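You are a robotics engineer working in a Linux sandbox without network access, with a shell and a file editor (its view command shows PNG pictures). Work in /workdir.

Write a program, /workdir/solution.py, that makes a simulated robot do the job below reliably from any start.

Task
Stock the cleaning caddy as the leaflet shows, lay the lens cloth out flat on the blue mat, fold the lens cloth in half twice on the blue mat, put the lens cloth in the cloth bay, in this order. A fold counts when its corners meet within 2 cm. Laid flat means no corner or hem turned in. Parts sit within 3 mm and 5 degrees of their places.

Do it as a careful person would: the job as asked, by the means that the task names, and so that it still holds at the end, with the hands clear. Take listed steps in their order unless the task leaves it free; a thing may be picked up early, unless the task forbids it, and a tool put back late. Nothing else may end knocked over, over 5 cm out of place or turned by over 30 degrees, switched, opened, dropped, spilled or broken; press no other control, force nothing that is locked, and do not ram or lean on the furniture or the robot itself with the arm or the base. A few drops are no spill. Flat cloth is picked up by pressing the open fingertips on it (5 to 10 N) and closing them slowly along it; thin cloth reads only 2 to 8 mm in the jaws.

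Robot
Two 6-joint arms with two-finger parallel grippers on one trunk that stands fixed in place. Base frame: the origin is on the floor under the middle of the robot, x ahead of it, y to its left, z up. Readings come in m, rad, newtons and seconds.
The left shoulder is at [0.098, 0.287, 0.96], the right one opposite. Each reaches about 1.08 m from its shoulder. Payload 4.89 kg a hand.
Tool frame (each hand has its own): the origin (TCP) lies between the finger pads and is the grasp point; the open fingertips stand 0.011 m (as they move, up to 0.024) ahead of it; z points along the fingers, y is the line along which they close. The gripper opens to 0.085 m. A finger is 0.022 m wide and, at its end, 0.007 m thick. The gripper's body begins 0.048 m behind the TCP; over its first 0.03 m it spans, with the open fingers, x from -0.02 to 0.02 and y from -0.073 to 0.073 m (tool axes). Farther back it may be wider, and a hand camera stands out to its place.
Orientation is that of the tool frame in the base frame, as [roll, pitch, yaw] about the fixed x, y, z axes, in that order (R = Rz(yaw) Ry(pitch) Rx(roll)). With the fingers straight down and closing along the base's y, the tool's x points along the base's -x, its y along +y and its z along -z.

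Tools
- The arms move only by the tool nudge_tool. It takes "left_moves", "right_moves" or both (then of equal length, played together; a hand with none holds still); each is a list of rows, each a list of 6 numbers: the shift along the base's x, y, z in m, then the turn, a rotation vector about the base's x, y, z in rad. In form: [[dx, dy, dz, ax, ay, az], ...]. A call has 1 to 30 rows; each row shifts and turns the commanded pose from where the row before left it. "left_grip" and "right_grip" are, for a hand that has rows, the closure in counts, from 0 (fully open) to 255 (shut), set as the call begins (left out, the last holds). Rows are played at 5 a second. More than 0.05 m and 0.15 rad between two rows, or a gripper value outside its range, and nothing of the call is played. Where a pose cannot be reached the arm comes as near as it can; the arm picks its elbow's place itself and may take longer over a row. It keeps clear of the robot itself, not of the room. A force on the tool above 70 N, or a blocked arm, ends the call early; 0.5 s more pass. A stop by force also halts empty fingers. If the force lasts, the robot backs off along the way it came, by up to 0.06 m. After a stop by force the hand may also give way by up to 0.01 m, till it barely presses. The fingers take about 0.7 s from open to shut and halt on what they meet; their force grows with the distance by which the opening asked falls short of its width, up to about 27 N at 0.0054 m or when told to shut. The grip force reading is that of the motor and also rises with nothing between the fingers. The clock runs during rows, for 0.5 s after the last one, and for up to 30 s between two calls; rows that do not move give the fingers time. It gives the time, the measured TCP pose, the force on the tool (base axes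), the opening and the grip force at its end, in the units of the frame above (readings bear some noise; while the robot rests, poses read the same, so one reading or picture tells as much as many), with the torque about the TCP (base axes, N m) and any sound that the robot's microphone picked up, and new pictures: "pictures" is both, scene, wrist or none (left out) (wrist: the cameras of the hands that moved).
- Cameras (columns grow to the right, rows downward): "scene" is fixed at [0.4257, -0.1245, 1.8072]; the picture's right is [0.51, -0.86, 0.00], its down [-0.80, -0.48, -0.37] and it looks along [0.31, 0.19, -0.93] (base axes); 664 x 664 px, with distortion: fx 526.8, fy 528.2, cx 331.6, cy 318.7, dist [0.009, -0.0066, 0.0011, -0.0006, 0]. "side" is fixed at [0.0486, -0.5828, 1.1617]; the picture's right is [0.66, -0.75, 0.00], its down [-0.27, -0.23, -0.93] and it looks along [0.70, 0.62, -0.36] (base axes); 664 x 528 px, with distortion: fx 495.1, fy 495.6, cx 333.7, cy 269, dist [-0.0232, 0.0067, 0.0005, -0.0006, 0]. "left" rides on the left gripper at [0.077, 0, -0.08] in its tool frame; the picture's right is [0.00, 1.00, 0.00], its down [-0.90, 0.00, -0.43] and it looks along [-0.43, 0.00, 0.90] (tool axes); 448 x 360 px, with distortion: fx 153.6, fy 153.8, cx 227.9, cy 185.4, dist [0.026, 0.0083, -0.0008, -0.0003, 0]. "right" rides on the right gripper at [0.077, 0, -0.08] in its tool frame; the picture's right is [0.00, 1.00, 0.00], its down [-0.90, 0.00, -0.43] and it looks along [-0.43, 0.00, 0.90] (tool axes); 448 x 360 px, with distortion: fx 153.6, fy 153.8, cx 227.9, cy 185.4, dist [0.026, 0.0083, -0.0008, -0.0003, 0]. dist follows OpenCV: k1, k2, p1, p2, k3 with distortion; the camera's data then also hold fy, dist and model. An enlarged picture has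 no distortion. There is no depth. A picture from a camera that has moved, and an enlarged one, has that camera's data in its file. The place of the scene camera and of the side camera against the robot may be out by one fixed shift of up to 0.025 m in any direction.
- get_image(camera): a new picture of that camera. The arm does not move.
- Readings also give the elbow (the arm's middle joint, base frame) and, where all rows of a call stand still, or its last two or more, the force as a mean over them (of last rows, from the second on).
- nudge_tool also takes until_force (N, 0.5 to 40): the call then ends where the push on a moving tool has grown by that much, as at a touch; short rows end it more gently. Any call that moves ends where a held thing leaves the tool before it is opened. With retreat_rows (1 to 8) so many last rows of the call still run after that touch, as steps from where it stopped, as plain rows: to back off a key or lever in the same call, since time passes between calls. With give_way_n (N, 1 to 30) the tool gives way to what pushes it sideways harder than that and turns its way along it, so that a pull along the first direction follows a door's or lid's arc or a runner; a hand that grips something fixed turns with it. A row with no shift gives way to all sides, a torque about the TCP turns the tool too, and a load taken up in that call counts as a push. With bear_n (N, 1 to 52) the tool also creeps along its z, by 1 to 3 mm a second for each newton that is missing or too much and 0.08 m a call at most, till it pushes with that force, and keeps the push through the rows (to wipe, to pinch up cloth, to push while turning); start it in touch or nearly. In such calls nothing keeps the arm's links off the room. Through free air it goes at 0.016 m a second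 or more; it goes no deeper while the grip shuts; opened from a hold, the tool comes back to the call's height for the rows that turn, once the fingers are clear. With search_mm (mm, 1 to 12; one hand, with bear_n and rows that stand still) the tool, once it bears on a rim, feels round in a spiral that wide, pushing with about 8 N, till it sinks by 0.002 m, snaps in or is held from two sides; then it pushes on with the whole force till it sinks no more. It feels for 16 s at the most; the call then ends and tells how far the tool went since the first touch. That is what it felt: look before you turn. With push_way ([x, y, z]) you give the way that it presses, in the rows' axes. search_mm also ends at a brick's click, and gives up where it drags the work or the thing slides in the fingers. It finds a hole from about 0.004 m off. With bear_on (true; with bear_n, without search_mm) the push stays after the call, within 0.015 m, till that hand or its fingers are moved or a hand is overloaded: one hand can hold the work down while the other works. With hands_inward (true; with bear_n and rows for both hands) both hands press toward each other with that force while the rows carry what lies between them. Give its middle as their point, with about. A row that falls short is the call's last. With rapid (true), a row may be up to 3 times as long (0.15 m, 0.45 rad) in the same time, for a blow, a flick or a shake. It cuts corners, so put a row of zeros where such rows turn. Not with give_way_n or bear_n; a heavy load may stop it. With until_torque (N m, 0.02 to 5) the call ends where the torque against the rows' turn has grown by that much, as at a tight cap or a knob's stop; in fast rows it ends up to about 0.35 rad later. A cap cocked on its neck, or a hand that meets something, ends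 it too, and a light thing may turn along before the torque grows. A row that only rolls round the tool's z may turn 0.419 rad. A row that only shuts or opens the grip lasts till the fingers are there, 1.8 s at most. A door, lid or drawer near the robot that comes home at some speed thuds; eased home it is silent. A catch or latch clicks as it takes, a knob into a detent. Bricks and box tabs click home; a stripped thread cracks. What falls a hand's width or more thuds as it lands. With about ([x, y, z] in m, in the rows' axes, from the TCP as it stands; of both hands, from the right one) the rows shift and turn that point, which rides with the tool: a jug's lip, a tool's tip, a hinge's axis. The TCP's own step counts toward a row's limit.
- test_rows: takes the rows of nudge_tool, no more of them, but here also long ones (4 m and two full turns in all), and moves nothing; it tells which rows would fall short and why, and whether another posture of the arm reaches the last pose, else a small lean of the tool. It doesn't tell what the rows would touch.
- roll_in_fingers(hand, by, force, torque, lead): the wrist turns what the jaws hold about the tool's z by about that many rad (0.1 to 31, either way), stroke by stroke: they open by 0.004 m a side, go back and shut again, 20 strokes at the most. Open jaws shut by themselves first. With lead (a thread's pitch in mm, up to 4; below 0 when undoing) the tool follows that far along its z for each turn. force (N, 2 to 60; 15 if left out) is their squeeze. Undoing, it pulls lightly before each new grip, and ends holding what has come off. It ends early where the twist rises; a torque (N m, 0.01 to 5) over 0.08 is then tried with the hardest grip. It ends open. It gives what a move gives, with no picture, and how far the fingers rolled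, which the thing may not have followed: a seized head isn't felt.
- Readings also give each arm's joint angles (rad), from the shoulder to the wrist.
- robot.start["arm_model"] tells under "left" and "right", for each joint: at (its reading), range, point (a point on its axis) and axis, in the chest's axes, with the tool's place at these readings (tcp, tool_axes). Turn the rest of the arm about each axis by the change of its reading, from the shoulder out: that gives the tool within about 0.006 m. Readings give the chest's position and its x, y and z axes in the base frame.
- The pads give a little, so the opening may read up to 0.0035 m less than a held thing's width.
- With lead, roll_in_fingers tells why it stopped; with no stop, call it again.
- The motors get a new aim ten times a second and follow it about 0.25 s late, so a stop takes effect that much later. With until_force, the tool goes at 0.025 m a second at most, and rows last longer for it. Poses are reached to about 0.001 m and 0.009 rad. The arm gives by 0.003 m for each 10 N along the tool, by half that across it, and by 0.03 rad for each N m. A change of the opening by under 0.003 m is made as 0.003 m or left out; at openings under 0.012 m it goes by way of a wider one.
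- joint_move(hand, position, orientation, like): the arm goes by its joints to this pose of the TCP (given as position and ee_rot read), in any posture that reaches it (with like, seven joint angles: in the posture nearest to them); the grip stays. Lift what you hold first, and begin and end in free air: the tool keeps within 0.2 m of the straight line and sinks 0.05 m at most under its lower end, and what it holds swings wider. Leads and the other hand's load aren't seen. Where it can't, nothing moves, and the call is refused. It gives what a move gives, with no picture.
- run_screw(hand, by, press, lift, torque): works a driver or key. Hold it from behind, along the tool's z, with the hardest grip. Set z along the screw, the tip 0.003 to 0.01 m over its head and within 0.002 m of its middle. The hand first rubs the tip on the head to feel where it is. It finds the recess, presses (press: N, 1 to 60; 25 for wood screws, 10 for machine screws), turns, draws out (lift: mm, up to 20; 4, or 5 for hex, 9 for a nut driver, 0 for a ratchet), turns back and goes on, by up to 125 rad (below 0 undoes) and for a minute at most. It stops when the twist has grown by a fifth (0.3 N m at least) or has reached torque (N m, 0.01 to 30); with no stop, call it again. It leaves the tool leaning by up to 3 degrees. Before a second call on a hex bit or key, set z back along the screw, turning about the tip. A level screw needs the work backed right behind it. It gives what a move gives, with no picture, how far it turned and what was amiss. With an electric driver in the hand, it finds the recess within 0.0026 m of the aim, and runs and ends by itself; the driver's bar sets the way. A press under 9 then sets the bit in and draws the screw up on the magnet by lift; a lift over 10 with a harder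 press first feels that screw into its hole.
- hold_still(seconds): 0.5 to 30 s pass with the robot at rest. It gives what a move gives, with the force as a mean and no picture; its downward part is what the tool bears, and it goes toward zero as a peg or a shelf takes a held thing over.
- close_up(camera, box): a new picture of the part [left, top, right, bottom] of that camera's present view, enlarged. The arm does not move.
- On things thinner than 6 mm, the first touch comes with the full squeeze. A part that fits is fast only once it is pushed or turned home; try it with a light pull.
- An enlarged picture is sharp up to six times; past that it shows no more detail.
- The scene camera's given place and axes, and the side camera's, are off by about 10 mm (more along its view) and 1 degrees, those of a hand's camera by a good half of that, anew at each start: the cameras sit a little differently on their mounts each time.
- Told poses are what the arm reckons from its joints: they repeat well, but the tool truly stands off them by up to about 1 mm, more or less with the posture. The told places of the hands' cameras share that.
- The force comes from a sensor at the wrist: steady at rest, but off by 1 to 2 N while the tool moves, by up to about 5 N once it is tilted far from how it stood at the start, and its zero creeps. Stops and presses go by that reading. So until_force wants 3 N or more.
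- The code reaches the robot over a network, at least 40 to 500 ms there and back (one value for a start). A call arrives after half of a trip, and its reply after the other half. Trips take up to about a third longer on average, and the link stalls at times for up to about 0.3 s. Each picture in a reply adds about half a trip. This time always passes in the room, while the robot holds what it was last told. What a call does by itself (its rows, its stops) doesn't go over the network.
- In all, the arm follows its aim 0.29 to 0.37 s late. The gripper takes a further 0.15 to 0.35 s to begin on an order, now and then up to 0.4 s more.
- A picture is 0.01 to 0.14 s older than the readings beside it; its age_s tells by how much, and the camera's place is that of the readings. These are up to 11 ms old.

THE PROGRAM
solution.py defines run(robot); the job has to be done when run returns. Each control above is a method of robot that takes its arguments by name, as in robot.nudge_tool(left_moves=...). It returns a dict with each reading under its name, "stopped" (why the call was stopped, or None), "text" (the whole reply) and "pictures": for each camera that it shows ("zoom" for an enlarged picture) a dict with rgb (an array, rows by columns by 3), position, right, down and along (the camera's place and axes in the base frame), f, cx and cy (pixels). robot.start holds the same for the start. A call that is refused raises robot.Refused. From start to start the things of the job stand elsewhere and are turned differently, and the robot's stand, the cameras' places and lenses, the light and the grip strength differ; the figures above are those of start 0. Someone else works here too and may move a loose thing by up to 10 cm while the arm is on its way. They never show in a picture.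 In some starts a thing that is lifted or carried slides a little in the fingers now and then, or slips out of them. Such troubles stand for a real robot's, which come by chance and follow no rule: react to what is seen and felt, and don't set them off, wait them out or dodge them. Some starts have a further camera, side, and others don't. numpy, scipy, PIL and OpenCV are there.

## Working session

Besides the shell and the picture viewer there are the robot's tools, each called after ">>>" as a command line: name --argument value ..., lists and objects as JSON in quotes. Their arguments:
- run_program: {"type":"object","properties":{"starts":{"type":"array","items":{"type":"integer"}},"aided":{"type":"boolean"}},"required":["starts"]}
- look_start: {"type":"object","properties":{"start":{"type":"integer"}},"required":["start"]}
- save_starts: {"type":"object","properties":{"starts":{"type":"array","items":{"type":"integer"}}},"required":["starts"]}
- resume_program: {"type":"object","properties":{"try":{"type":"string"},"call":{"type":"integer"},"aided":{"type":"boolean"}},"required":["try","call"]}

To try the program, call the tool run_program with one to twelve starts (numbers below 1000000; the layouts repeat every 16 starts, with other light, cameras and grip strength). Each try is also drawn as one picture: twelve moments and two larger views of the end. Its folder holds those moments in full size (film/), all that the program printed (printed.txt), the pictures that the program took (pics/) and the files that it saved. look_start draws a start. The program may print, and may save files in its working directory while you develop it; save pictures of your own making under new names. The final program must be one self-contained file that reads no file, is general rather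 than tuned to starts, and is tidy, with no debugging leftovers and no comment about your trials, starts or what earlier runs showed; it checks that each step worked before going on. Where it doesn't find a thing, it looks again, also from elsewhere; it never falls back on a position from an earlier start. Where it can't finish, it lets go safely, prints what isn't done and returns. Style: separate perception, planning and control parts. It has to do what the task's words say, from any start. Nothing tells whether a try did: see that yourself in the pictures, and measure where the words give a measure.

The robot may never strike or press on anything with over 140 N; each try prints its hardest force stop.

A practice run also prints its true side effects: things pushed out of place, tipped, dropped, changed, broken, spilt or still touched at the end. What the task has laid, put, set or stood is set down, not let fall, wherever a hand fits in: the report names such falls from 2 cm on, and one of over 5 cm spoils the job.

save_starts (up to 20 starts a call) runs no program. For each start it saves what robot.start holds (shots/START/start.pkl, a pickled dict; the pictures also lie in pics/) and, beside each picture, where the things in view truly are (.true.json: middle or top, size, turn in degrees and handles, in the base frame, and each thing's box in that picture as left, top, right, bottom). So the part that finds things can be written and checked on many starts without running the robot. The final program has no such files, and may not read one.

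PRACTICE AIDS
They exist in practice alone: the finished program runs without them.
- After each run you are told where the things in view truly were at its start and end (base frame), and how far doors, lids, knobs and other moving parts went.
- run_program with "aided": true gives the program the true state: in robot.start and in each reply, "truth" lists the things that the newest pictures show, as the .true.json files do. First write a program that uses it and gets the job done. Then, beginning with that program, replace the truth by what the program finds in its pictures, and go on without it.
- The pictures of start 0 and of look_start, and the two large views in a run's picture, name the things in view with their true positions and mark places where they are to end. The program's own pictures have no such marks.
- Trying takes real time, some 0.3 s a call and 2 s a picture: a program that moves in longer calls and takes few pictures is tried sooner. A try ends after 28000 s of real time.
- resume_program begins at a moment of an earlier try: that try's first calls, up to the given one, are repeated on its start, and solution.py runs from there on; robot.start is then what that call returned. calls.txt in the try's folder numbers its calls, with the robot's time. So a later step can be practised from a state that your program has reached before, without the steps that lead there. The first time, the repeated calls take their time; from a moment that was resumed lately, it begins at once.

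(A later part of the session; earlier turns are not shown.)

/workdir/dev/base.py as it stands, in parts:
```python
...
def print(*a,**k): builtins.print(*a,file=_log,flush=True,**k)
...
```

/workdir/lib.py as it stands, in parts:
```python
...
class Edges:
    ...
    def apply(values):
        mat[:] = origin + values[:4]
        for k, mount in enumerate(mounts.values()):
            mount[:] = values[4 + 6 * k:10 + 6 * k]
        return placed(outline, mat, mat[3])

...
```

```bash
cd /workdir && cat dev/dbg.py dev/cb.py dev/e20.py mt.py
```

```text
import builtins, os, pickle, time
np.set_printoptions(precision=4, suppress=True, linewidth=170)
_log=open('log.txt','w')
def log(*a): builtins.print(*a,file=_log,flush=True)
def variant(): return int(os.getcwd().split('start')[-1].split('_')[0])//16
TRUTH={}; CLOCK=[0,0]
class Spy:
    def __init__(s,r): s._r=r; s.start=r.start; s.Refused=r.Refused; s._n(r.start)
    def _n(s,x):
        for t in x.get('truth') or []: TRUTH[t['name']]=t
        if 'clock' in x: CLOCK[0]=x['clock']
        if x.get('stopped'): log('   [%d %.0f] stopped:'%(CLOCK[1],CLOCK[0]),x['stopped'][:150])
        s.text=x.get('text','')
        if 'short' in s.text and not x.get('stopped'): log('   [%d] text:'%CLOCK[1],s.text[:400].replace('\n',' '))
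        return x
    def __getattr__(s,n):
        f=getattr(s._r,n)
        def g(**k): CLOCK[1]+=1; return s._n(f(**k))
        return g
def own(): return np.array(TRUTH['lens cloth']['own_corners'])
def cl(tag=''):
    t=TRUTH['lens cloth']; log('[%d %.0f]'%(CLOCK[1],CLOCK[0]),tag,'cloth',t['own_corners'],t.get('lies_open'),t.get('top_z'))
def save(name,v): cv2.imwrite(name+'.png',v.rgb[:,:,::-1].astype(np.uint8))
def topview(v,P,rad,z=0.744,n=500):
    a=np.linspace(rad,-rad,n); X,Y=np.meshgrid(P[0]+a,P[1]+a,indexing='ij')
    return v.sample(v.pixel(np.stack([X,Y,X*0+z],-1))).astype(np.uint8)
def top(b,name,P,rad=0.25):
    v=b.view('scene',P,rad*1.2); cl(name); cv2.imwrite(name+'.png',topview(v,P,rad)[:,:,::-1])
def wz(b,name,h='left'): save(name,b.view(h,b.tip(h),0.05))
def err(p,tag):
    t=TRUTH[p.kind.name]; log('[%d %.0f]'%(CLOCK[1],CLOCK[0]),tag,p.kind.name,'%.2f'%p.score,np.round((p.foot+p.axes[:,2]*p.kind.height/2-t['centre'])*1000,1),'tilt',t['tilt'])
def cad(b,tag,goal=None):
    t=TRUTH['cleaning caddy']; c=b.caddy
    log('[%d %.0f]'%(CLOCK[1],CLOCK[0]),tag,'caddy %.2f'%c.score,c.pose,'top %.4f'%c.top,'err',np.round((c.pose[:2]-t['centre'][:2])*1000,1),round(np.degrees(c.pose[2])-t['yaw'],1),goal)
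VIEWS=[]
_view=Body.view
def _v(self,camera,*a):
    v=_view(self,camera,*a); VIEWS.append((CLOCK[1],camera,v,dict(TRUTH))); return v
Body.view=_v
def dump(bench=None):
    out=[dict(call=c,camera=k,rgb=v.rgb.astype(np.uint8),position=v.told_place,right=v.told_axes[:,0],down=v.told_axes[:,1],along=v.told_axes[:,2],f=v.focal[0],fy=v.focal[1],cx=v.centre[0]+.5,cy=v.centre[1]+.5,dist=v.dist,mount=v.mount,hand=v.hand and (v.hand.position,v.hand.axes,v.hand.opening),truth=t) for c,k,v,t in VIEWS]
    pickle.dump(dict(views=out,mat=bench and bench.mat),open('views.pkl','wb'))
def level(bench): return bench.mat[3]+CLOTH_THICKNESS
NS=[0]
def look(b,bench,tag,z=None):
    b.park(); z=z or level(bench)
    c=find_cloth(b.view('scene'),z); v=b.view('scene',c.middle,0.26); c=find_cloth(v,z); cl(tag)
    K=c.outline[c.corners]; T=own()
    log('   spread %.3f'%c.spread,'chords',np.array([norm(s[0]-s[-1]) for s in c.sides]),'arcs',np.array([len(s)*c.STEP for s in c.sides]),'folds',len(c.folds),'err',np.array([norm((T-k)[:,:2]).min() for k in K])*1000)
    im=topview(v,bench.point(0,0),0.25).copy(); M=bench.point(0,0)
    for k in T: cv2.circle(im,(int((M[1]+.25-k[1])*1000),int((M[0]+.25-k[0])*1000)),4,(255,0,0),1)
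    NS[0]+=1; cv2.imwrite('t%d%s.png'%(NS[0],tag),im[:,:,::-1]); return c
def follow(b,stops,twists=None,step=0.03,**k):
    P=[s.poses(twists=twists) for s in spans_along(stops)]
    r=b.move({h:[p[h] for p in P] for h in HANDS},step=step+0.005,**k)
    if r: log('   follow:',r)
    return r
def pinch(b,poses,w,force=7):
    b.move({h:[p.raised(0.003-tip_setback(w))] for h,p in poses.items()},{h:w for h in poses})
    b.stay(poses,5,bear_n=force,push_way=DOWN); b.stay(poses,2,{h:0 for h in poses},bear_n=force,push_way=DOWN); log('pinched',[(h,b.opening(h),round(norm(poses[h].lean),2)) for h in poses])
def over(b,poses,w):
    r=b.move({h:[tips_at(h,p.tip+UP*0.13,p.yaw,p.lean),p.raised(0.04)] for h,p in poses.items()},{h:w for h in poses})
    if r: log('   over:',r)
def now(b): return Span.between(b.tip('left'),b.tip('right'))
def taut(b,s,most):
    n=int(min(30,(most-s.width)/0.003))
    if n>0: b.shift({h:s.outward(h)*0.0015*n for h in HANDS},n,until_force=4)
    w=now(b).width; log('taut %.3f'%w,[b.opening(h) for h in HANDS]); return replace(s,width=w-0.006)
def hang_lay(b,bench,s,end,sign,twists=None,length=0.28):
    s=replace(s,width=s.width-0.004); up=s.shifted(UP*0.1)
    top=Span(at(bench.point(-0.03,0),level(bench)+length+0.045),end.angle,s.width); top.middle[1]=end.middle[1]
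    follow(b,[s,up,top],twists); top=taut(b,top,0.30); end=replace(end,width=top.width); d=sign*end.ahead
    flat=replace(end,tilt=0)
    follow(b,[top,flat.shifted(-d*(length+0.03)+UP*(length+0.03)),flat.shifted(-d*length+UP*(length-0.025)),end.shifted(-d*0.05+UP*0.04),end.shifted(-d*0.005+UP*0.02)],twists)
    return end
def down(b,s,z,twists=None):
    P={h:on_fingertips(p).raised(z) for h,p in s.poses(twists=twists).items()}; b.move({h:[p] for h,p in P.items()},step=0.01); return P
def rise(b,d=np.zeros(3)): b.move({h:[b.pose(h).shifted(d*0.01+UP*0.03),tips_at(h,b.tip(h)+UP*0.09,b.pose(h).yaw,b.pose(h).lean)] for h in HANDS},step=0.02)
def spots(c,side,inside,aside):
    out=[]
    for k,e in ((side[0],unit(side[-1]-side[0])),(side[-1],unit(side[0]-side[-1]))):
        n=np.cross(UP,unit(side[-1]-side[0]))
        p=c.edge(k+e*0.03+n*max(inside,0.02),-e)+e*aside
        out.append(c.edge(p,-n)+n*inside)
    return out
def spans_on(a,b): return [Span(at((a+b)/2,a[2]),np.pi/2+wrap(bearing(p-q)-np.pi/2),norm(a-b)) for p,q in ((a,b),(b,a))]
def best_span(a,b):
    def cost(s):
        P=s.poses(True); return sum(norm(p.lean) for p in P.values())+abs(s.angle-np.pi/2)*0.3+5*(not workable(P))
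    return min(spans_on(a,b),key=cost)
def side_toward(c,d): return max(c.sides,key=lambda s:s.mean(0)@d)
def wpic(b,h,tag):
    NS[0]+=1; save('w%d%s'%(NS[0],tag),b.view(h,b.tip(h),0.05))
def slide(b,bench,shift,force):
    A,B=own()[:2]; P=at(A+0.58*(B-A)+[-0.035,0,0],0.757); p=tips_at('left',P,0.0,level=True)
    over(b,{'left':p},0.085); b.move({'left':[p.raised(-0.008)]},step=0.02); b.stay(['left'],5,bear_n=force,push_way=DOWN); log('slide z',b.tip('left'),b.force('left'))
    b.shift({'left':shift},14,bear_n=force,push_way=DOWN); log('slid',b.tip('left'),b.force('left')); b.move({'left':[b.pose('left').raised(0.05)]})
def squeeze(b,h,K,n,depth,z,w,press=0):
    P=at(K+heading(n)*(depth-0.011),z); yaw=min((usable_yaw(h,P,n+k) for k in (0,np.pi)),key=lambda y:abs(y+SIDE[h]*1.2))
    p=on_fingertips(tips_at(h,P,yaw,level=True)); over(b,{h:p},w); b.move({h:[p.raised(0.003-tip_setback(w) if press else 0)]},step=0.02); wpic(b,h,'open')
    if press:
        b.stay([h],4,bear_n=press,push_way=DOWN); b.stay([h],2,{h:0},bear_n=press,push_way=DOWN)
    else:
        for u in (w-0.02,w-0.04,0):
            if u==0 or u>0.012: b.jaws({h:u})
    b.move({h:[b.pose(h).raised(0.025)]},step=0.02); wpic(b,h,'up'); log('squeezed',h,b.opening(h),'yaw',yaw,'lean',norm(p.lean)); return yaw-n
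def whip(b,s,tw,mode):
    if mode=='shake':
        for _ in range(2): b.play({h:[[0.06,0,0,0,0,0],[-0.12,0,0,0,0,0],[0.12,0,0,0,0,0],[-0.06,0,0,0,0,0]] for h in HANDS},rapid=True)
    if mode=='bounce':
        b.play({h:[[0,0,0.1,0,0,0],[0]*6,[0,0,-0.1,0,0,0],[0]*6]*2 for h in HANDS},rapid=True)
    if mode=='tilt':
        w=s.width; T={h:s.middle+SIDE[h]*w/2*(heading(s.angle)*np.cos(0.9)+UP*np.sin(0.9))+UP*0.04 for h in HANDS}; P=s.poses(twists=tw)
        b.move({h:[tips_at(h,T[h],P[h].yaw,leaning(s.outward(h),0.5)),P[h]] for h in HANDS},step=0.03)
def lay2(b,bench,yaws,width,end,sign,mode='',length=0.29,most=0.31):
    s=now(b); tw0={h:b.pose(h).yaw-s.angle for h in HANDS}; tw={h:yaws[h]-end.angle for h in HANDS}
    top=Span(at([bench.mat[0]-0.03,end.middle[1]],level(bench)+length+0.045),end.angle,width); stops=spans_along([s,s.shifted(UP*0.08),top]); N=len(stops)
    P=[x.poses(twists={h:tw0[h]+(tw[h]-tw0[h])*(k+1)/N for h in HANDS}) for k,x in enumerate(stops)]; log(b.move({h:[p[h] for p in P] for h in HANDS},step=0.035,until_force=None) if 0 else b.move({h:[p[h] for p in P] for h in HANDS},step=0.035))
    top=taut(b,top,most); whip(b,top,tw,mode); end=replace(end,width=top.width); d=sign*end.ahead; flat=replace(end,tilt=0)
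    follow(b,[top,flat.shifted(-d*(length+0.03)+UP*(length+0.03)),flat.shifted(-d*length+UP*(length-0.025)),end.shifted(-d*0.05+UP*0.04),end.shifted(-d*0.005+UP*0.02)],tw)
    down(b,end,0.004,tw); wpic(b,'left','down'); b.stay(HANDS,2,{h:0.03 for h in HANDS}); rise(b,d*2)
def edge_round(b,bench,c,kind,inner,tilt):
    C=own(); K=C[[0,3]]; w=0.045; e=unit((K[1]-K[0])*[1,1,0]); n=np.cross(e,UP); n*=np.sign(n@(C.mean(0)-K[0])); z=level(bench)
    s=best_span(at(K[0]+e*0.014+n*(inner-w/2),z),at(K[1]-e*0.014+n*(inner-w/2),z)); P={h:on_fingertips(p) for h,p in s.poses(True).items()}
    over(b,P,w); pinch(b,P,w); wpic(b,'left','edge'); b.move({h:[b.pose(h).raised(0.03)] for h in HANDS},step=0.02); wpic(b,'left','edgeup'); wpic(b,'right','edgeup'); log([b.opening(h) for h in HANDS])
    lay2(b,bench,{'left':-np.pi/2,'right':np.pi/2},now(b).width-0.004,Span(at(bench.point(-0.125,0),z),np.pi/2,0,-tilt),-1)
def run(robot):
    robot=Spy(robot); b=Body(robot); bench=Bench(b); n=int(os.getcwd().split('start')[-1]); M=TRUTH['blue mat']['top']; bench.mat=np.array([M[0],M[1],0,M[2]])
    force,second,par,mode,inner,tilt=VAR[n]; log(VAR[n]); b.park(); look(b,bench,'heap'); fl=0.740
    if force: slide(b,bench,[-0.03,-0.25,0],force); look(b,bench,'slid'); fl=0.742
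    C=own(); rot=bearing(C[1]-C[0])-np.radians(-91.3); end=Span(at([0.69,bench.mat[1]],level(bench)),np.pi/2,0,-0.8)
    if second=='D':
        r=squeeze(b,'right',C[3],np.radians(72)+rot,0.018,C[3][2]+par,0.055); l=squeeze(b,'left',C[0],np.radians(-124)+rot,0.022,C[0][2]-0.007,0.055)
        yaws={'left':usable_yaw('left',end.middle,l-0.785),'right':usable_yaw('right',end.middle,r+0.785)}; width=0.2
    else:
        l=squeeze(b,'left',C[0],np.radians(-124)+rot,0.022,C[0][2]-0.007,0.055)
        if second=='B': r=squeeze(b,'right',C[1],np.pi+rot,par,fl,0.032,3); width=0.2
        else: r=squeeze(b,'right',C[1],np.pi+rot+0.6,0.026,fl+0.0045,0.05,7); width=0.2
        yaws={'left':b.pose('left').yaw+0.7,'right':b.pose('right').yaw-(0.7 if second=='B' else 0)}
    log('yaws',yaws); lay2(b,bench,yaws,width,end,-1,mode); c=look(b,bench,'r1'+second)
    edge_round(b,bench,c,'par',inner,tilt); look(b,bench,'r2')
VAR={14:(0,'B',.009,'',.037,.5),30:(0,'B',.013,'tilt',.030,.5),46:(6,'B',.011,'shake',.022,.5),62:(3,'B',.015,'bounce',.015,.5),
     78:(6,'D',-.002,'',.037,.8),94:(9,'D',-.006,'shake',.030,.8),110:(4,'D',-.010,'',.022,.8),126:(6,'D',-.004,'bounce',.030,.2),
     142:(0,'b',0,'tilt',.030,.8),158:(0,'b',0,'shake',.022,.8),174:(0,'b',0,'bounce',.037,.2),190:(6,'b',0,'tilt',.026,.5)}
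#!/usr/bin/env python3
"""mt.py out height batch starts... : one row per start of its t*.png"""
import sys,cv2,numpy as np,glob,re,os
out,H,batch=sys.argv[1],int(sys.argv[2]),sys.argv[3]; rows=[]; skip=int(os.environ.get('SKIP',1)); most=int(os.environ.get('MOST',7))
for s in sys.argv[4:]:
    fs=sorted(glob.glob(f'runs/{batch}_start{s}/t[0-9]*.png'),key=lambda f:int(re.search(r'/t(\d+)',f)[1]))[skip:]; ims=[]
    for f in fs:
        i=cv2.resize(cv2.imread(f),(H,H),interpolation=cv2.INTER_AREA); cv2.putText(i,s+' '+os.path.basename(f)[1:-4],(3,14),0,0.45,(255,0,255),1); ims.append(i)
    rows+=[np.hstack(ims[k:k+most]) for k in range(0,len(ims),most)]
W=max(r.shape[1] for r in rows)
cv2.imwrite(out,np.vstack([np.pad(r,((0,0),(0,W-r.shape[1]),(0,0))) for r in rows]))
```

```bash
cd /workdir && cat dev/e19.py dev/e16.py; ls runs | tail -30; ls runs/025* | head -60
```

```text
def level(bench): return bench.mat[3]+CLOTH_THICKNESS
NS=[0]
def look(b,bench,tag,z=None):
    b.park(); z=z or level(bench)
    c=find_cloth(b.view('scene'),z); v=b.view('scene',c.middle,0.26); c=find_cloth(v,z); cl(tag)
    K=c.outline[c.corners]; T=own()
    log('   spread %.3f'%c.spread,'chords',np.array([norm(s[0]-s[-1]) for s in c.sides]),'arcs',np.array([len(s)*c.STEP for s in c.sides]),'folds',len(c.folds),'err',np.array([norm((T-k)[:,:2]).min() for k in K])*1000)
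    im=topview(v,bench.point(0,0),0.25).copy(); M=bench.point(0,0)
    for k in T: cv2.circle(im,(int((M[1]+.25-k[1])*1000),int((M[0]+.25-k[0])*1000)),4,(255,0,0),1)
    NS[0]+=1; cv2.imwrite('t%d%s.png'%(NS[0],tag),im[:,:,::-1]); return c
def follow(b,stops,twists=None,step=0.03,**k):
    P=[s.poses(twists=twists) for s in spans_along(stops)]
    r=b.move({h:[p[h] for p in P] for h in HANDS},step=step+0.005,**k)
    if r: log('   follow:',r)
    return r
def pinch(b,poses,w,force=7):
    b.move({h:[p.raised(0.003-tip_setback(w))] for h,p in poses.items()},{h:w for h in poses})
    b.stay(poses,5,bear_n=force,push_way=DOWN); b.stay(poses,2,{h:0 for h in poses},bear_n=force,push_way=DOWN); log('pinched',[(h,b.opening(h),round(norm(poses[h].lean),2)) for h in poses])
def over(b,poses,w):
    r=b.move({h:[tips_at(h,p.tip+UP*0.13,p.yaw,p.lean),p.raised(0.04)] for h,p in poses.items()},{h:w for h in poses})
    if r: log('   over:',r)
def now(b): return Span.between(b.tip('left'),b.tip('right'))
def taut(b,s,most):
    n=int(min(30,(most-s.width)/0.003))
    if n>0: b.shift({h:s.outward(h)*0.0015*n for h in HANDS},n,until_force=4)
    w=now(b).width; log('taut %.3f'%w,[b.opening(h) for h in HANDS]); return replace(s,width=w-0.006)
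def hang_lay(b,bench,s,end,sign,twists=None,length=0.28):
    s=replace(s,width=s.width-0.004); up=s.shifted(UP*0.1)
    top=Span(at(bench.point(-0.03,0),level(bench)+length+0.045),end.angle,s.width); top.middle[1]=end.middle[1]
    follow(b,[s,up,top],twists); top=taut(b,top,0.30); end=replace(end,width=top.width); d=sign*end.ahead
    flat=replace(end,tilt=0)
    follow(b,[top,flat.shifted(-d*(length+0.03)+UP*(length+0.03)),flat.shifted(-d*length+UP*(length-0.025)),end.shifted(-d*0.05+UP*0.04),end.shifted(-d*0.005+UP*0.02)],twists)
    return end
def down(b,s,z,twists=None):
    P={h:on_fingertips(p).raised(z) for h,p in s.poses(twists=twists).items()}; b.move({h:[p] for h,p in P.items()},step=0.01); return P
def rise(b,d=np.zeros(3)): b.move({h:[b.pose(h).shifted(d*0.01+UP*0.03),tips_at(h,b.tip(h)+UP*0.09,b.pose(h).yaw,b.pose(h).lean)] for h in HANDS},step=0.02)
def heap(b,bench,tilt,ang):
    c=look(b,bench,'heap',bench.height+0.01)
    log('scene',[(c.outline[i][:2],round(c.notch(i),2),round(np.degrees(bearing(c.inward(i))))) for i in c.tips])
    bench.look_down('left',c.middle-[0.09,0.04,0]); v=b.view('left',c.middle,0.19); save('heapw',v); c=find_cloth(v,bench.height+0.012)
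    log([(c.outline[i][:2],round(c.notch(i),2),round(np.degrees(bearing(c.inward(i))))) for i in c.tips])
    A,B=sorted(sorted(c.tips,key=c.notch)[-2:],key=lambda i:-c.outline[i][1])
    n=c.inward(A); P=at(c.outline[A]+0.012*n,bench.height+0.009); pl=tips_at('left',P,usable_yaw('left',P,bearing(-n)),level=True)
    n=c.inward(B); P=at(c.outline[B]+0.018*n,bench.height+0.0045); pr=on_fingertips(tips_at('right',P,arm_bearing('right',P)+0.25,level=True))
    log('A',pl.tip-own()[0],pl.yaw,'B',pr.tip-own()[1],pr.yaw,pr.lean)
    over(b,{'left':pl},0.055); b.move({'left':[pl]},step=0.03)
    for w in (0.035,0.015,0): b.jaws({'left':w})
    log('A',b.opening('left'))
    over(b,{'right':pr},0.05); pinch(b,{'right':pr},0.05)
    s=now(b); tw={h:b.pose(h).yaw-s.angle for h in HANDS}; s=replace(s,width=min(s.width,0.204))
    end=hang_lay(b,bench,s,Span(at([0.69,bench.mat[1]+0.0],level(bench)),np.pi/2+ang,0,-tilt),-1,tw)
    down(b,end,0.006,tw); b.stay(HANDS,2,{h:0.035 for h in HANDS}); rise(b,-end.ahead)
def spots(c,side,inside,aside):
    out=[]
    for k,e in ((side[0],unit(side[-1]-side[0])),(side[-1],unit(side[0]-side[-1]))):
        n=np.cross(UP,unit(side[-1]-side[0]))
        p=c.edge(k+e*0.03+n*max(inside,0.02),-e)+e*aside
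        out.append(c.edge(p,-n)+n*inside)
    return out
def spans_on(a,b): return [Span(at((a+b)/2,a[2]),np.pi/2+wrap(bearing(p-q)-np.pi/2),norm(a-b)) for p,q in ((a,b),(b,a))]
def best_span(a,b):
    def cost(s):
        P=s.poses(True); return sum(norm(p.lean) for p in P.values())+abs(s.angle-np.pi/2)*0.3+5*(not workable(P))
    return min(spans_on(a,b),key=cost)
def side_toward(c,d): return max(c.sides,key=lambda s:s.mean(0)@d)
def hem_round(b,bench,c,d,sign,style,m):
    w=0.045; s=best_span(*spots(c,side_toward(c,d),w/2+m,0.014)); P={h:on_fingertips(p) for h,p in s.poses(True).items()}; log('span',s)
    over(b,P,w); pinch(b,P,w)
    tilt={'a':0.26,'b':-0.5,'c':0,'d':-0.5,'e':-0.9,'f':0.6}[style]
    end=hang_lay(b,bench,now(b),Span(at(bench.point(sign*0.10,0),level(bench)),np.pi/2,0,sign*tilt),sign); d=sign*end.ahead
    if style in 'ac':
        down(b,end,0.001); b.stay(HANDS,4,bear_n=4,push_way=DOWN); b.stay(HANDS,5,{h:0.085 if style=='a' else w for h in HANDS},bear_n=4,push_way=DOWN)
        if style=='a': b.shift({h:d*0.03 for h in HANDS},5,bear_n=4,push_way=DOWN)
    else:
        down(b,end,0.018 if style=='d' else 0.005); b.stay(HANDS,2,{h:0.03 for h in HANDS})
    rise(b,d)
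def smooth(b,bench,c,d,dist,inside=0.007,force=3):
    s=best_span(*spots(c,side_toward(c,d),inside,0.016)); d=s.ahead*np.sign(s.ahead@d); s=replace(s,tilt=0.2*np.sign(s.ahead@d))
    e=replace(s.shifted(d*dist),width=s.width+0.006); lean={h:p.lean for h,p in e.poses().items()}
    P={h:on_fingertips(tips_at(h,s.tip(h),p.yaw,p.lean)) for h,p in e.poses().items()}
    over(b,P,0); b.move({h:[p.raised(0.003)] for h,p in P.items()},step=0.02); b.stay(HANDS,3,bear_n=force,push_way=DOWN)
    b.shift({h:e.tip(h)-s.tip(h) for h in HANDS},6,bear_n=force,push_way=DOWN); log('smoothed',[(b.force(h),round(norm(P[h].lean),2)) for h in HANDS]); rise(b)
def run(robot):
    robot=Spy(robot); b=Body(robot); bench=Bench(b); n=int(os.getcwd().split('start')[-1]); X=np.array([1.,0,0]); Y=np.array([0,1.,0])
    sign,style,m,tilt=VAR[n]; log(VAR[n])
    try:
        bench.measure(); heap(b,bench,tilt,0.0); c=look(b,bench,'r1')
        hem_round(b,bench,c,Y,sign,style,m); c=look(b,bench,'r2'+style)
        smooth(b,bench,c,sign*X,0.04); c=look(b,bench,'s')
        hem_round(b,bench,c,-X,sign,style,m); c=look(b,bench,'r3')
        smooth(b,bench,c,sign*X,0.04); c=look(b,bench,'s')
    finally: dump(bench)
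VAR={14:(-1,'a',.002,.6),30:(-1,'b',.006,.6),46:(-1,'c',.006,.6),62:(-1,'d',.006,.3),78:(-1,'e',.006,.3),94:(-1,'f',-.008,.9),
     2:(1,'b',.006,.6),18:(1,'d',.002,.6),34:(1,'e',.002,.9),1:(1,'b',-.008,.3),17:(-1,'b',.002,.9),33:(1,'c',.002,.6)}
DN=[0,0,-1]; ZC=0.7445
def touch_pose(h,P,yaw,z,lean=(0,0,0)):
    p=tips_at(h,at(P,z),yaw,lean,level=True); return p.raised(0.011*np.sin(norm(p.lean)))
def pinch(b,G,w,force=7):
    b.move({h:[touch_pose(h,P,y,ZC+0.07,l),touch_pose(h,P,y,ZC+0.003-tip_setback(w),l)] for h,(P,y,l) in G.items()},{h:w for h in G})
    b.stay(G,5,bear_n=force,push_way=DN); b.stay(G,2,{h:0 for h in G},bear_n=force,push_way=DN); log('pinched',[(h,b.opening(h)) for h in G])
def taut(b,most,F=4):
    d=b.tip('left')-b.tip('right'); u=unit(d); n=int(min(30,(most-norm(d))/0.003))
    if n>0: b.shift({h:u*SIDE[h]*0.0015*n for h in HANDS},n,until_force=F)
    s=norm(b.tip('left')-b.tip('right')); log('taut',s); return s
def pair(mid,a,sep,rel,lean=None,extra=np.zeros(3)):
    return {h:tips_at(h,np.array(mid)+SIDE[h]*heading(a)*sep/2,a+rel[h],(lean or {}).get(h,np.zeros(3))+extra) for h in HANDS}
def go(b,pairs,**k): return b.move({h:[p[h] for p in pairs] for h in HANDS},**k)
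def run(robot):
    robot=Spy(robot); b=Body(robot); b.mounts['side']=np.zeros(6); b.first_views['side']=b.view('side'); M=np.array(TRUTH['blue mat']['top']); cl()
    C=own(); Lh=C[3]+0.149*unit(C[0]-C[3]); Rh=C[2]+0.149*unit(C[1]-C[2]); u=unit((Lh-Rh)*[1,1,0]); a=bearing(u); Z=np.zeros(3)
    rel={'left':-np.pi,'right':0}
    pinch(b,{'left':(Lh-u*0.016,a+rel['left'],Z),'right':(Rh+u*0.016,a+rel['right'],Z)},0.05)
    m=(b.tip('left')+b.tip('right'))/2; sep=norm(b.tip('left')-b.tip('right'))-0.003; L=0.13; H=0.742+L+0.03
    go(b,[pair(at(m,H),a,sep,rel)],step=0.02); sep=taut(b,sep+0.03)-0.005
    ln={'left':leaning([-1,0,0],0.35)}; d=np.array([0,-1.,0]); E=np.array([0.79,M[1]-0.07,0.742]); S=E-d*(L+0.03)
    go(b,[pair(at(m+(S-m)*k,H),a+(np.pi-a)*k,sep,rel,{'left':ln['left']*k}) for k in np.linspace(0.1,1,12)],step=0.03); a=np.pi
    go(b,[pair(p,a,sep,rel,ln) for p in (S+d*0.03+UP*(L-0.035),E-d*0.035+UP*0.03)],step=0.02)
    go(b,[pair(E+UP*0.014,a,sep,rel,ln,leaning(d,0.3))],step=0.012,spin=0.08)
    b.stay(HANDS,2,{h:0.03 for h in HANDS})
    b.move({h:[b.pose(h).shifted(d*0.02+UP*0.02),b.pose(h).shifted(d*0.02+UP*0.1)] for h in HANDS},step=0.02)
    log(b.park(['left'])); log(robot.text[:300]); log(b.park(['right'])); top(b,'top1',M)
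    C=own(); F=C.mean(0); Rr=np.array([F[0],F[1]-0.143,0.742]); a=np.pi/2
    pinch(b,{'left':(F-[0,0.02,0],a+rel['left'],Z),'right':(Rr+[0,0.016,0],a+rel['right'],Z)},0.05); wz(b,'f2a')
    m=(b.tip('left')+b.tip('right'))/2; sep=norm(b.tip('left')-b.tip('right'))-0.003; H=0.742+L+0.015
    go(b,[pair(at(m,H),a,sep,rel)],step=0.02); sep=taut(b,sep+0.03)-0.005
    d=np.array([-1.,0,0]); E=np.array([M[0]-0.07,M[1],0.742]); S=E-d*(L+0.03)
    go(b,[pair(p,a,sep,rel) for p in (at(S,H),S+d*0.03+UP*(L-0.035),E-d*0.035+UP*0.03)],step=0.02)
    go(b,[pair(E+UP*0.014,a,sep,rel,None,leaning(d,0.3))],step=0.012,spin=0.08)
    b.stay(HANDS,2,{h:0.035 for h in HANDS})
    b.move({h:[b.pose(h).shifted(d*0.02+UP*0.02),b.pose(h).shifted(d*0.02+UP*0.1)] for h in HANDS},step=0.02)
    log(b.park()); top(b,'top2',M)
    C=own(); F=C.mean(0); P=np.array([F[0]-0.145+0.035,F[1]-0.07,0.742]); log(P)
    pinch(b,{'right':(P,np.pi/2,Z)},0.05); wz(b,'g','right')
    B=TRUTH['cloth bay']; E=np.array(B['top']); t=np.radians(B['yaw']); d=heading(t-np.pi/2); yaw=t; H=0.744+0.15
    log(b.move({'right':[tips_at('right',at(b.tip('right'),H+0.04),np.pi/2)]},step=0.02)); save('hang',b.view('side',b.tip('right')-UP*0.07,0.12)); cl('hang')
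    d=-d; E=E+d*0.045; S=E-d*0.11
    log(b.move({'right':[tips_at('right',p,yaw) for p in (at(S,H+0.04),at(S,0.744+0.115),E-d*0.03+UP*0.04,E+UP*0.014)]},step=0.02))
    b.stay(['right'],2,{'right':0.035}); b.move({'right':[b.pose('right').raised(0.08)]},step=0.02); b.park(); top(b,'top3',E)
023_start2
023_start20
023_start21
023_start22
023_start6
023_start7
024_start1
024_start14
024_start17
024_start18
024_start2
024_start30
024_start33
024_start34
024_start46
024_start62
024_start78
024_start94
025_start110
025_start126
025_start14
025_start142
025_start158
025_start174
025_start190
025_start30
025_start46
025_start62
025_start78
025_start94
runs/025_start110:
calls.txt
film
film.png
log.txt
pics
printed.txt
solution.py
t13r2.png
t1heap.png
t2slid.png
t8r1D.png
w10edgeup.png
w11edgeup.png
w12down.png
w3open.png
w4up.png
w5open.png
w6up.png
w7down.png
w9edge.png

runs/025_start126:
calls.txt
film
film.png
log.txt
pics
printed.txt
solution.py
t13r2.png
t1heap.png
t2slid.png
t8r1D.png
w10edgeup.png
w11edgeup.png
w12down.png
w3open.png
w4up.png
w5open.png
w6up.png
w7down.png
w9edge.png

runs/025_start14:
calls.txt
film
film.png
log.txt
pics
printed.txt
solution.py
t12r2.png
t1heap.png
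t7r1B.png
w10edgeup.png
w11down.png
w2open.png
w3up.png
w4open.png
```

```bash
cd /workdir && python3 - <<'E'
import cv2,numpy as np
ims=[cv2.imread('runs/025_start62/t1heap.png'),cv2.imread('runs/025_start30/t1heap.png')]
import glob
fs=sorted(glob.glob('runs/025_start62/w*.png'),key=lambda f:int(f.split('/w')[-1].rstrip('abcdefghijklmnopqrstuvwxyz.')))
print(fs)
row=[cv2.resize(cv2.imread(f),(375,300)) for f in fs[:5]]
fs2=sorted(glob.glob('runs/025_start30/w*.png'),key=lambda f:int(f.split('/w')[-1].rstrip('abcdefghijklmnopqrstuvwxyz.')))
row2=[cv2.resize(cv2.imread(f),(375,300)) for f in fs2[:5]]
cv2.imwrite('v/a.png',np.vstack([np.hstack(row),np.hstack(row2)]))
E
cat runs/025_start62/log.txt; ls shots | head -30; ls shots/0 shots/0/pics 2>/dev/null
```

```text
['runs/025_start62/w3open.png', 'runs/025_start62/w4up.png', 'runs/025_start62/w5open.png', 'runs/025_start62/w6up.png', 'runs/025_start62/w7down.png', 'runs/025_start62/w9edge.png', 'runs/025_start62/w10edgeup.png', 'runs/025_start62/w11edgeup.png', 'runs/025_start62/w12down.png']
(3, 'B', 0.015, 'bounce', 0.015, 0.5)
[7 4] heap cloth [[0.894, 0.352, 0.756], [0.889, 0.134, 0.741], [0.914, 0.298, 0.744], [0.916, 0.205, 0.757]] 0.35 0.766
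   spread 0.329 chords [0.0363 0.2363 0.2536 0.2381] arcs [0.044 0.266 0.274 0.244] folds 1835 err [ 33.6071   3.4126 155.5502  67.1013]
slide z [0.8561 0.2249 0.743 ] [0.1 0.  0.1]
slid [ 0.827  -0.0239  0.7299] [0.7 4.  4.3]
[15 20] slid cloth [[0.881, 0.322, 0.755], [0.897, 0.106, 0.753], [0.907, 0.28, 0.744], [0.918, 0.19, 0.76]] 0.36 0.762
   spread 0.333 chords [0.0487 0.2351 0.2514 0.2305] arcs [0.06  0.27  0.264 0.244] folds 1473 err [ 43.3278   9.8346 156.9774  65.8451]
squeezed left 0.0024 yaw -2.0675799545391023 lean 0.0
squeezed right 0.0015 yaw 0.096628317933868 lean 0.38
yaws {'left': np.float64(-1.366596246248445), 'right': np.float64(-0.6043462573482351)}
None
   [32 62] stopped: stopped in row 30 (right hand): the force on the tool changed by as much as was asked; the commanded pose now lies on the row's line, as far along as 
taut 0.283 [0.002, 0.0015]
   [33] text: clock: 62.7 left_position: [0.7858, 0.0674, 1.187] left_ee_rot: [3.072, 0.049, 1.774] left_force: [0.0, -2.1, -0.4] left_wrist_torque: [-0.26, 0.02, -0.04] left_opening: 0.002 left_finger_force: 7.7 left_joint angles: [0.283, 0.962, 0.0, 0.024, 1.07, 1.56, -1.084] left_elbow: [0.3932, 0.3161, 1.2031] left hand out of reach, approached as far as the arm can: row 1 (row 1: joint 3 at its end (1 is a
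[41 78] r1B cloth [[0.666, 0.068, 0.743], [0.674, -0.223, 0.759], [0.963, -0.239, 0.743], [0.966, 0.058, 0.743]] 1.0 0.761
   spread 0.979 chords [0.2927 0.2988 0.3031 0.2918] arcs [0.304 0.306 0.31  0.302] folds 75 err [11.6913 11.0234 15.2583 14.8869]
pinched [('left', 0.0, np.float64(0.24)), ('right', 0.0, np.float64(0.04))]
[0.0, 0.0]
None
taut 0.309 [0.0, 0.0]
[59 115] r2 cloth [[0.667, 0.082, 0.743], [0.667, -0.218, 0.745], [0.963, -0.228, 0.743], [0.967, 0.071, 0.743]] 1.0 0.752
   spread 0.995 chords [0.299  0.3016 0.3027 0.3007] arcs [0.306 0.308 0.31  0.31 ] folds 0 err [11.3531 10.874  15.0776 14.2845]
0
1
10
11
12
13
14
15
2
3
4
5
6
7
8
9
shots/0:
pics
start.pkl

shots/0/pics:
000_left.json
000_left.png
000_left.true.json
000_right.json
000_right.png
000_right.true.json
000_scene.json
000_scene.png
000_scene.true.json
000_side.json
000_side.png
000_side.true.json
```

View /workdir/v/a.png

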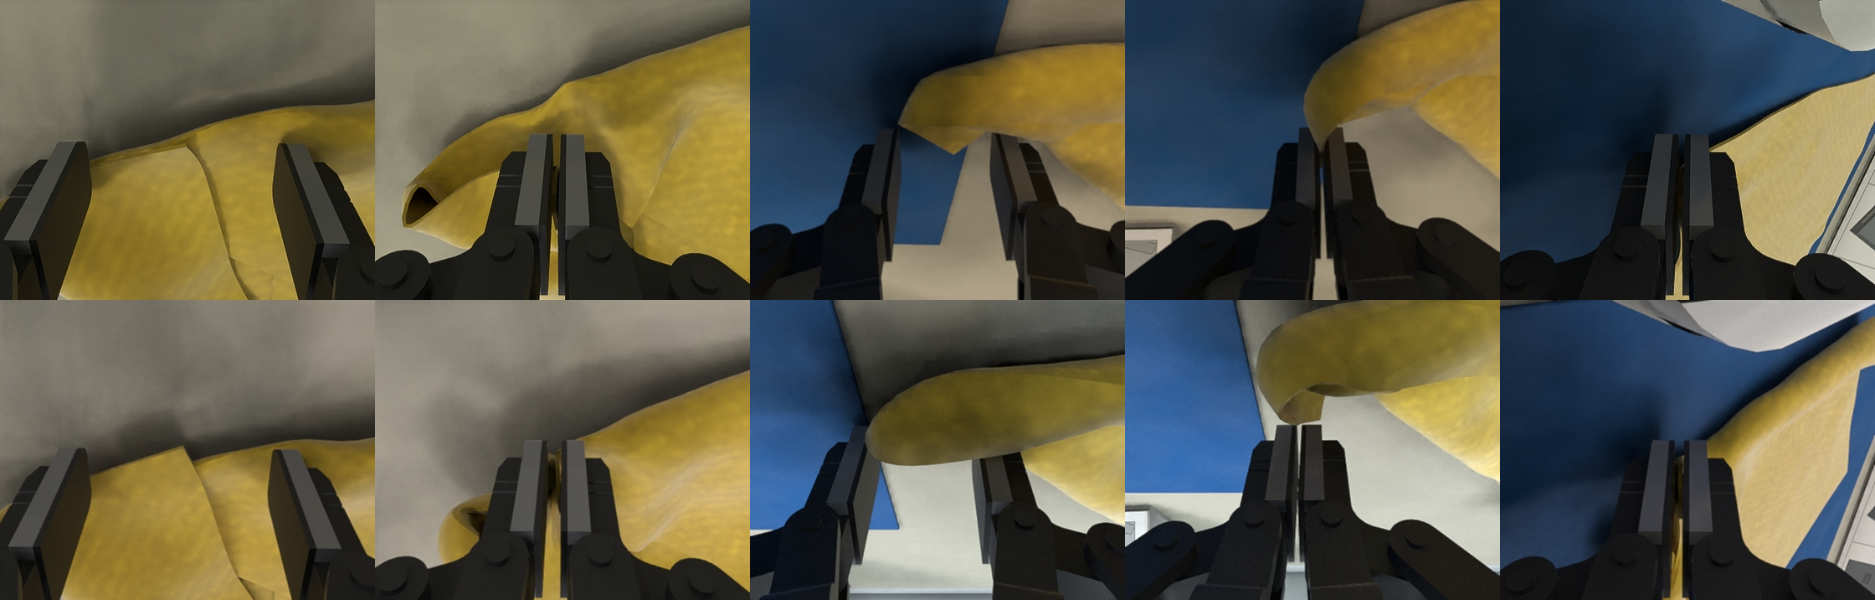

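View /workdir/start0/pics/000_scene.png

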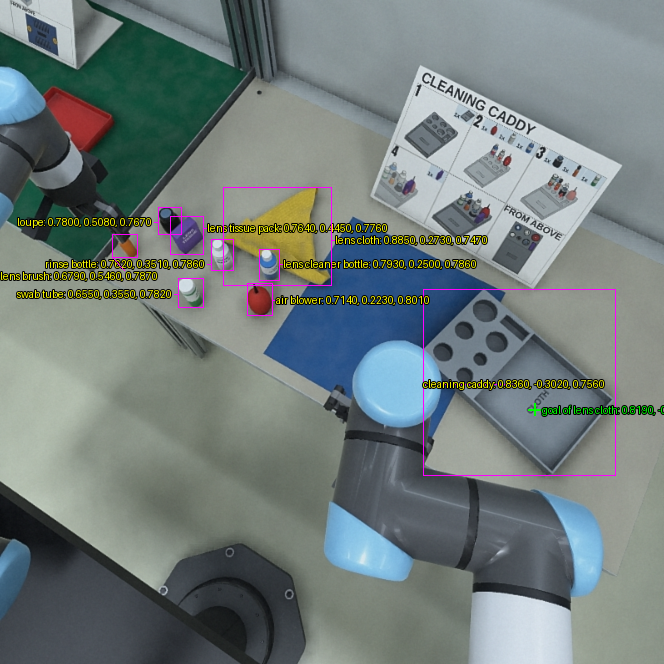

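```bash
cd /workdir && ls runs/024_start14 runs/024_start2; python3 - <<'E'
import cv2,numpy as np
ims=[cv2.imread(f'runs/024_start{s}/heapw.png') for s in (14,2,1,30)]
out=[]
for i in ims:
    lab=cv2.cvtColor(i,cv2.COLOR_BGR2LAB); lab[...,0]=cv2.createCLAHE(4,(4,4)).apply(lab[...,0]); out.append(cv2.resize(cv2.cvtColor(lab,cv2.COLOR_LAB2BGR),None,fx=1.6,fy=1.6,interpolation=cv2.INTER_CUBIC))
cv2.imwrite('v/a.png',np.vstack([np.hstack(out[:2]),np.hstack(out[2:])]))
E
```

```text
runs/024_start14:
calls.txt
film
film.png
heapw.png
log.txt
pics
printed.txt
solution.py
t1heap.png
t2r1.png
t3r2a.png
t4s.png
t5r3.png
t6s.png
views.pkl

runs/024_start2:
calls.txt
film
film.png
heapw.png
log.txt
pics
printed.txt
solution.py
t1heap.png
t2r1.png
t3r2b.png
t4s.png
t5r3.png
t6s.png
views.pkl
```

View /workdir/v/a.png

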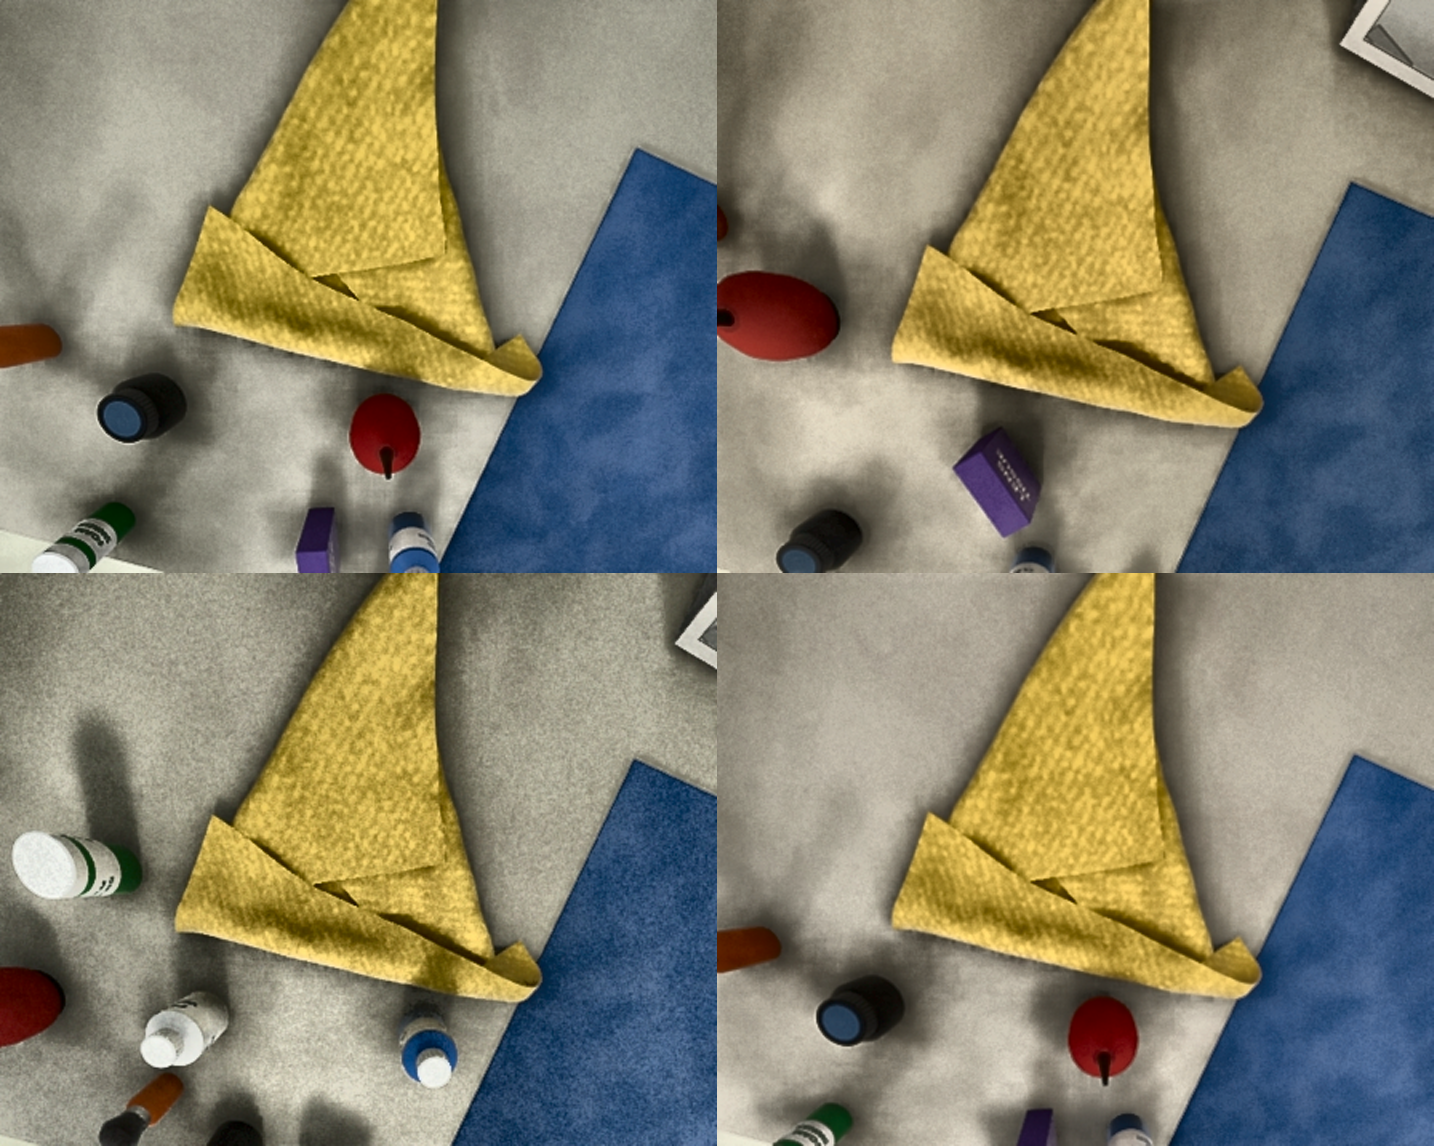

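```bash
cd /workdir && ls runs/025_start30/film; cat runs/025_start30/calls.txt | cut -c1-110 | sed -n 18,45p; python3 mt.py v/a.png 300 025 30 158 174 142; tail -3 runs/023_start2/calls.txt | cut -c1-100
```

```text
00_0s.png
01_5s.png
02_11s.png
03_25s.png
04_37s.png
05_49s.png
06_58s.png
07_67s.png
08_82s.png
09_96s.png
10_102s.png
11_107s.png
18 32.3 s close_up
19 33.9 s nudge_tool
20 36.7 s nudge_tool
21 37.9 s nudge_tool
22 38.0 s close_up
23 42.8 s nudge_tool
24 49.4 s nudge_tool
25 52.3 s nudge_tool
26 58.0 s nudge_tool
27 59.2 s nudge_tool
28 59.3 s close_up
29 61.2 s nudge_tool
30 63.2 s nudge_tool
31 66.9 s nudge_tool
32 67.1 s get_image
33 67.4 s close_up
34 73.0 s nudge_tool
35 74.1 s nudge_tool
36 75.9 s nudge_tool
37 81.8 s nudge_tool
38 82.0 s close_up
39 83.3 s nudge_tool
40 83.5 s close_up
41 83.7 s close_up
42 87.4 s nudge_tool
43 90.0 s nudge_tool
44 95.9 s nudge_tool
45 97.1 s nudge_tool
187 279.8 s nudge_tool
188 279.8 s get_image
189 280.1 s close_up
```

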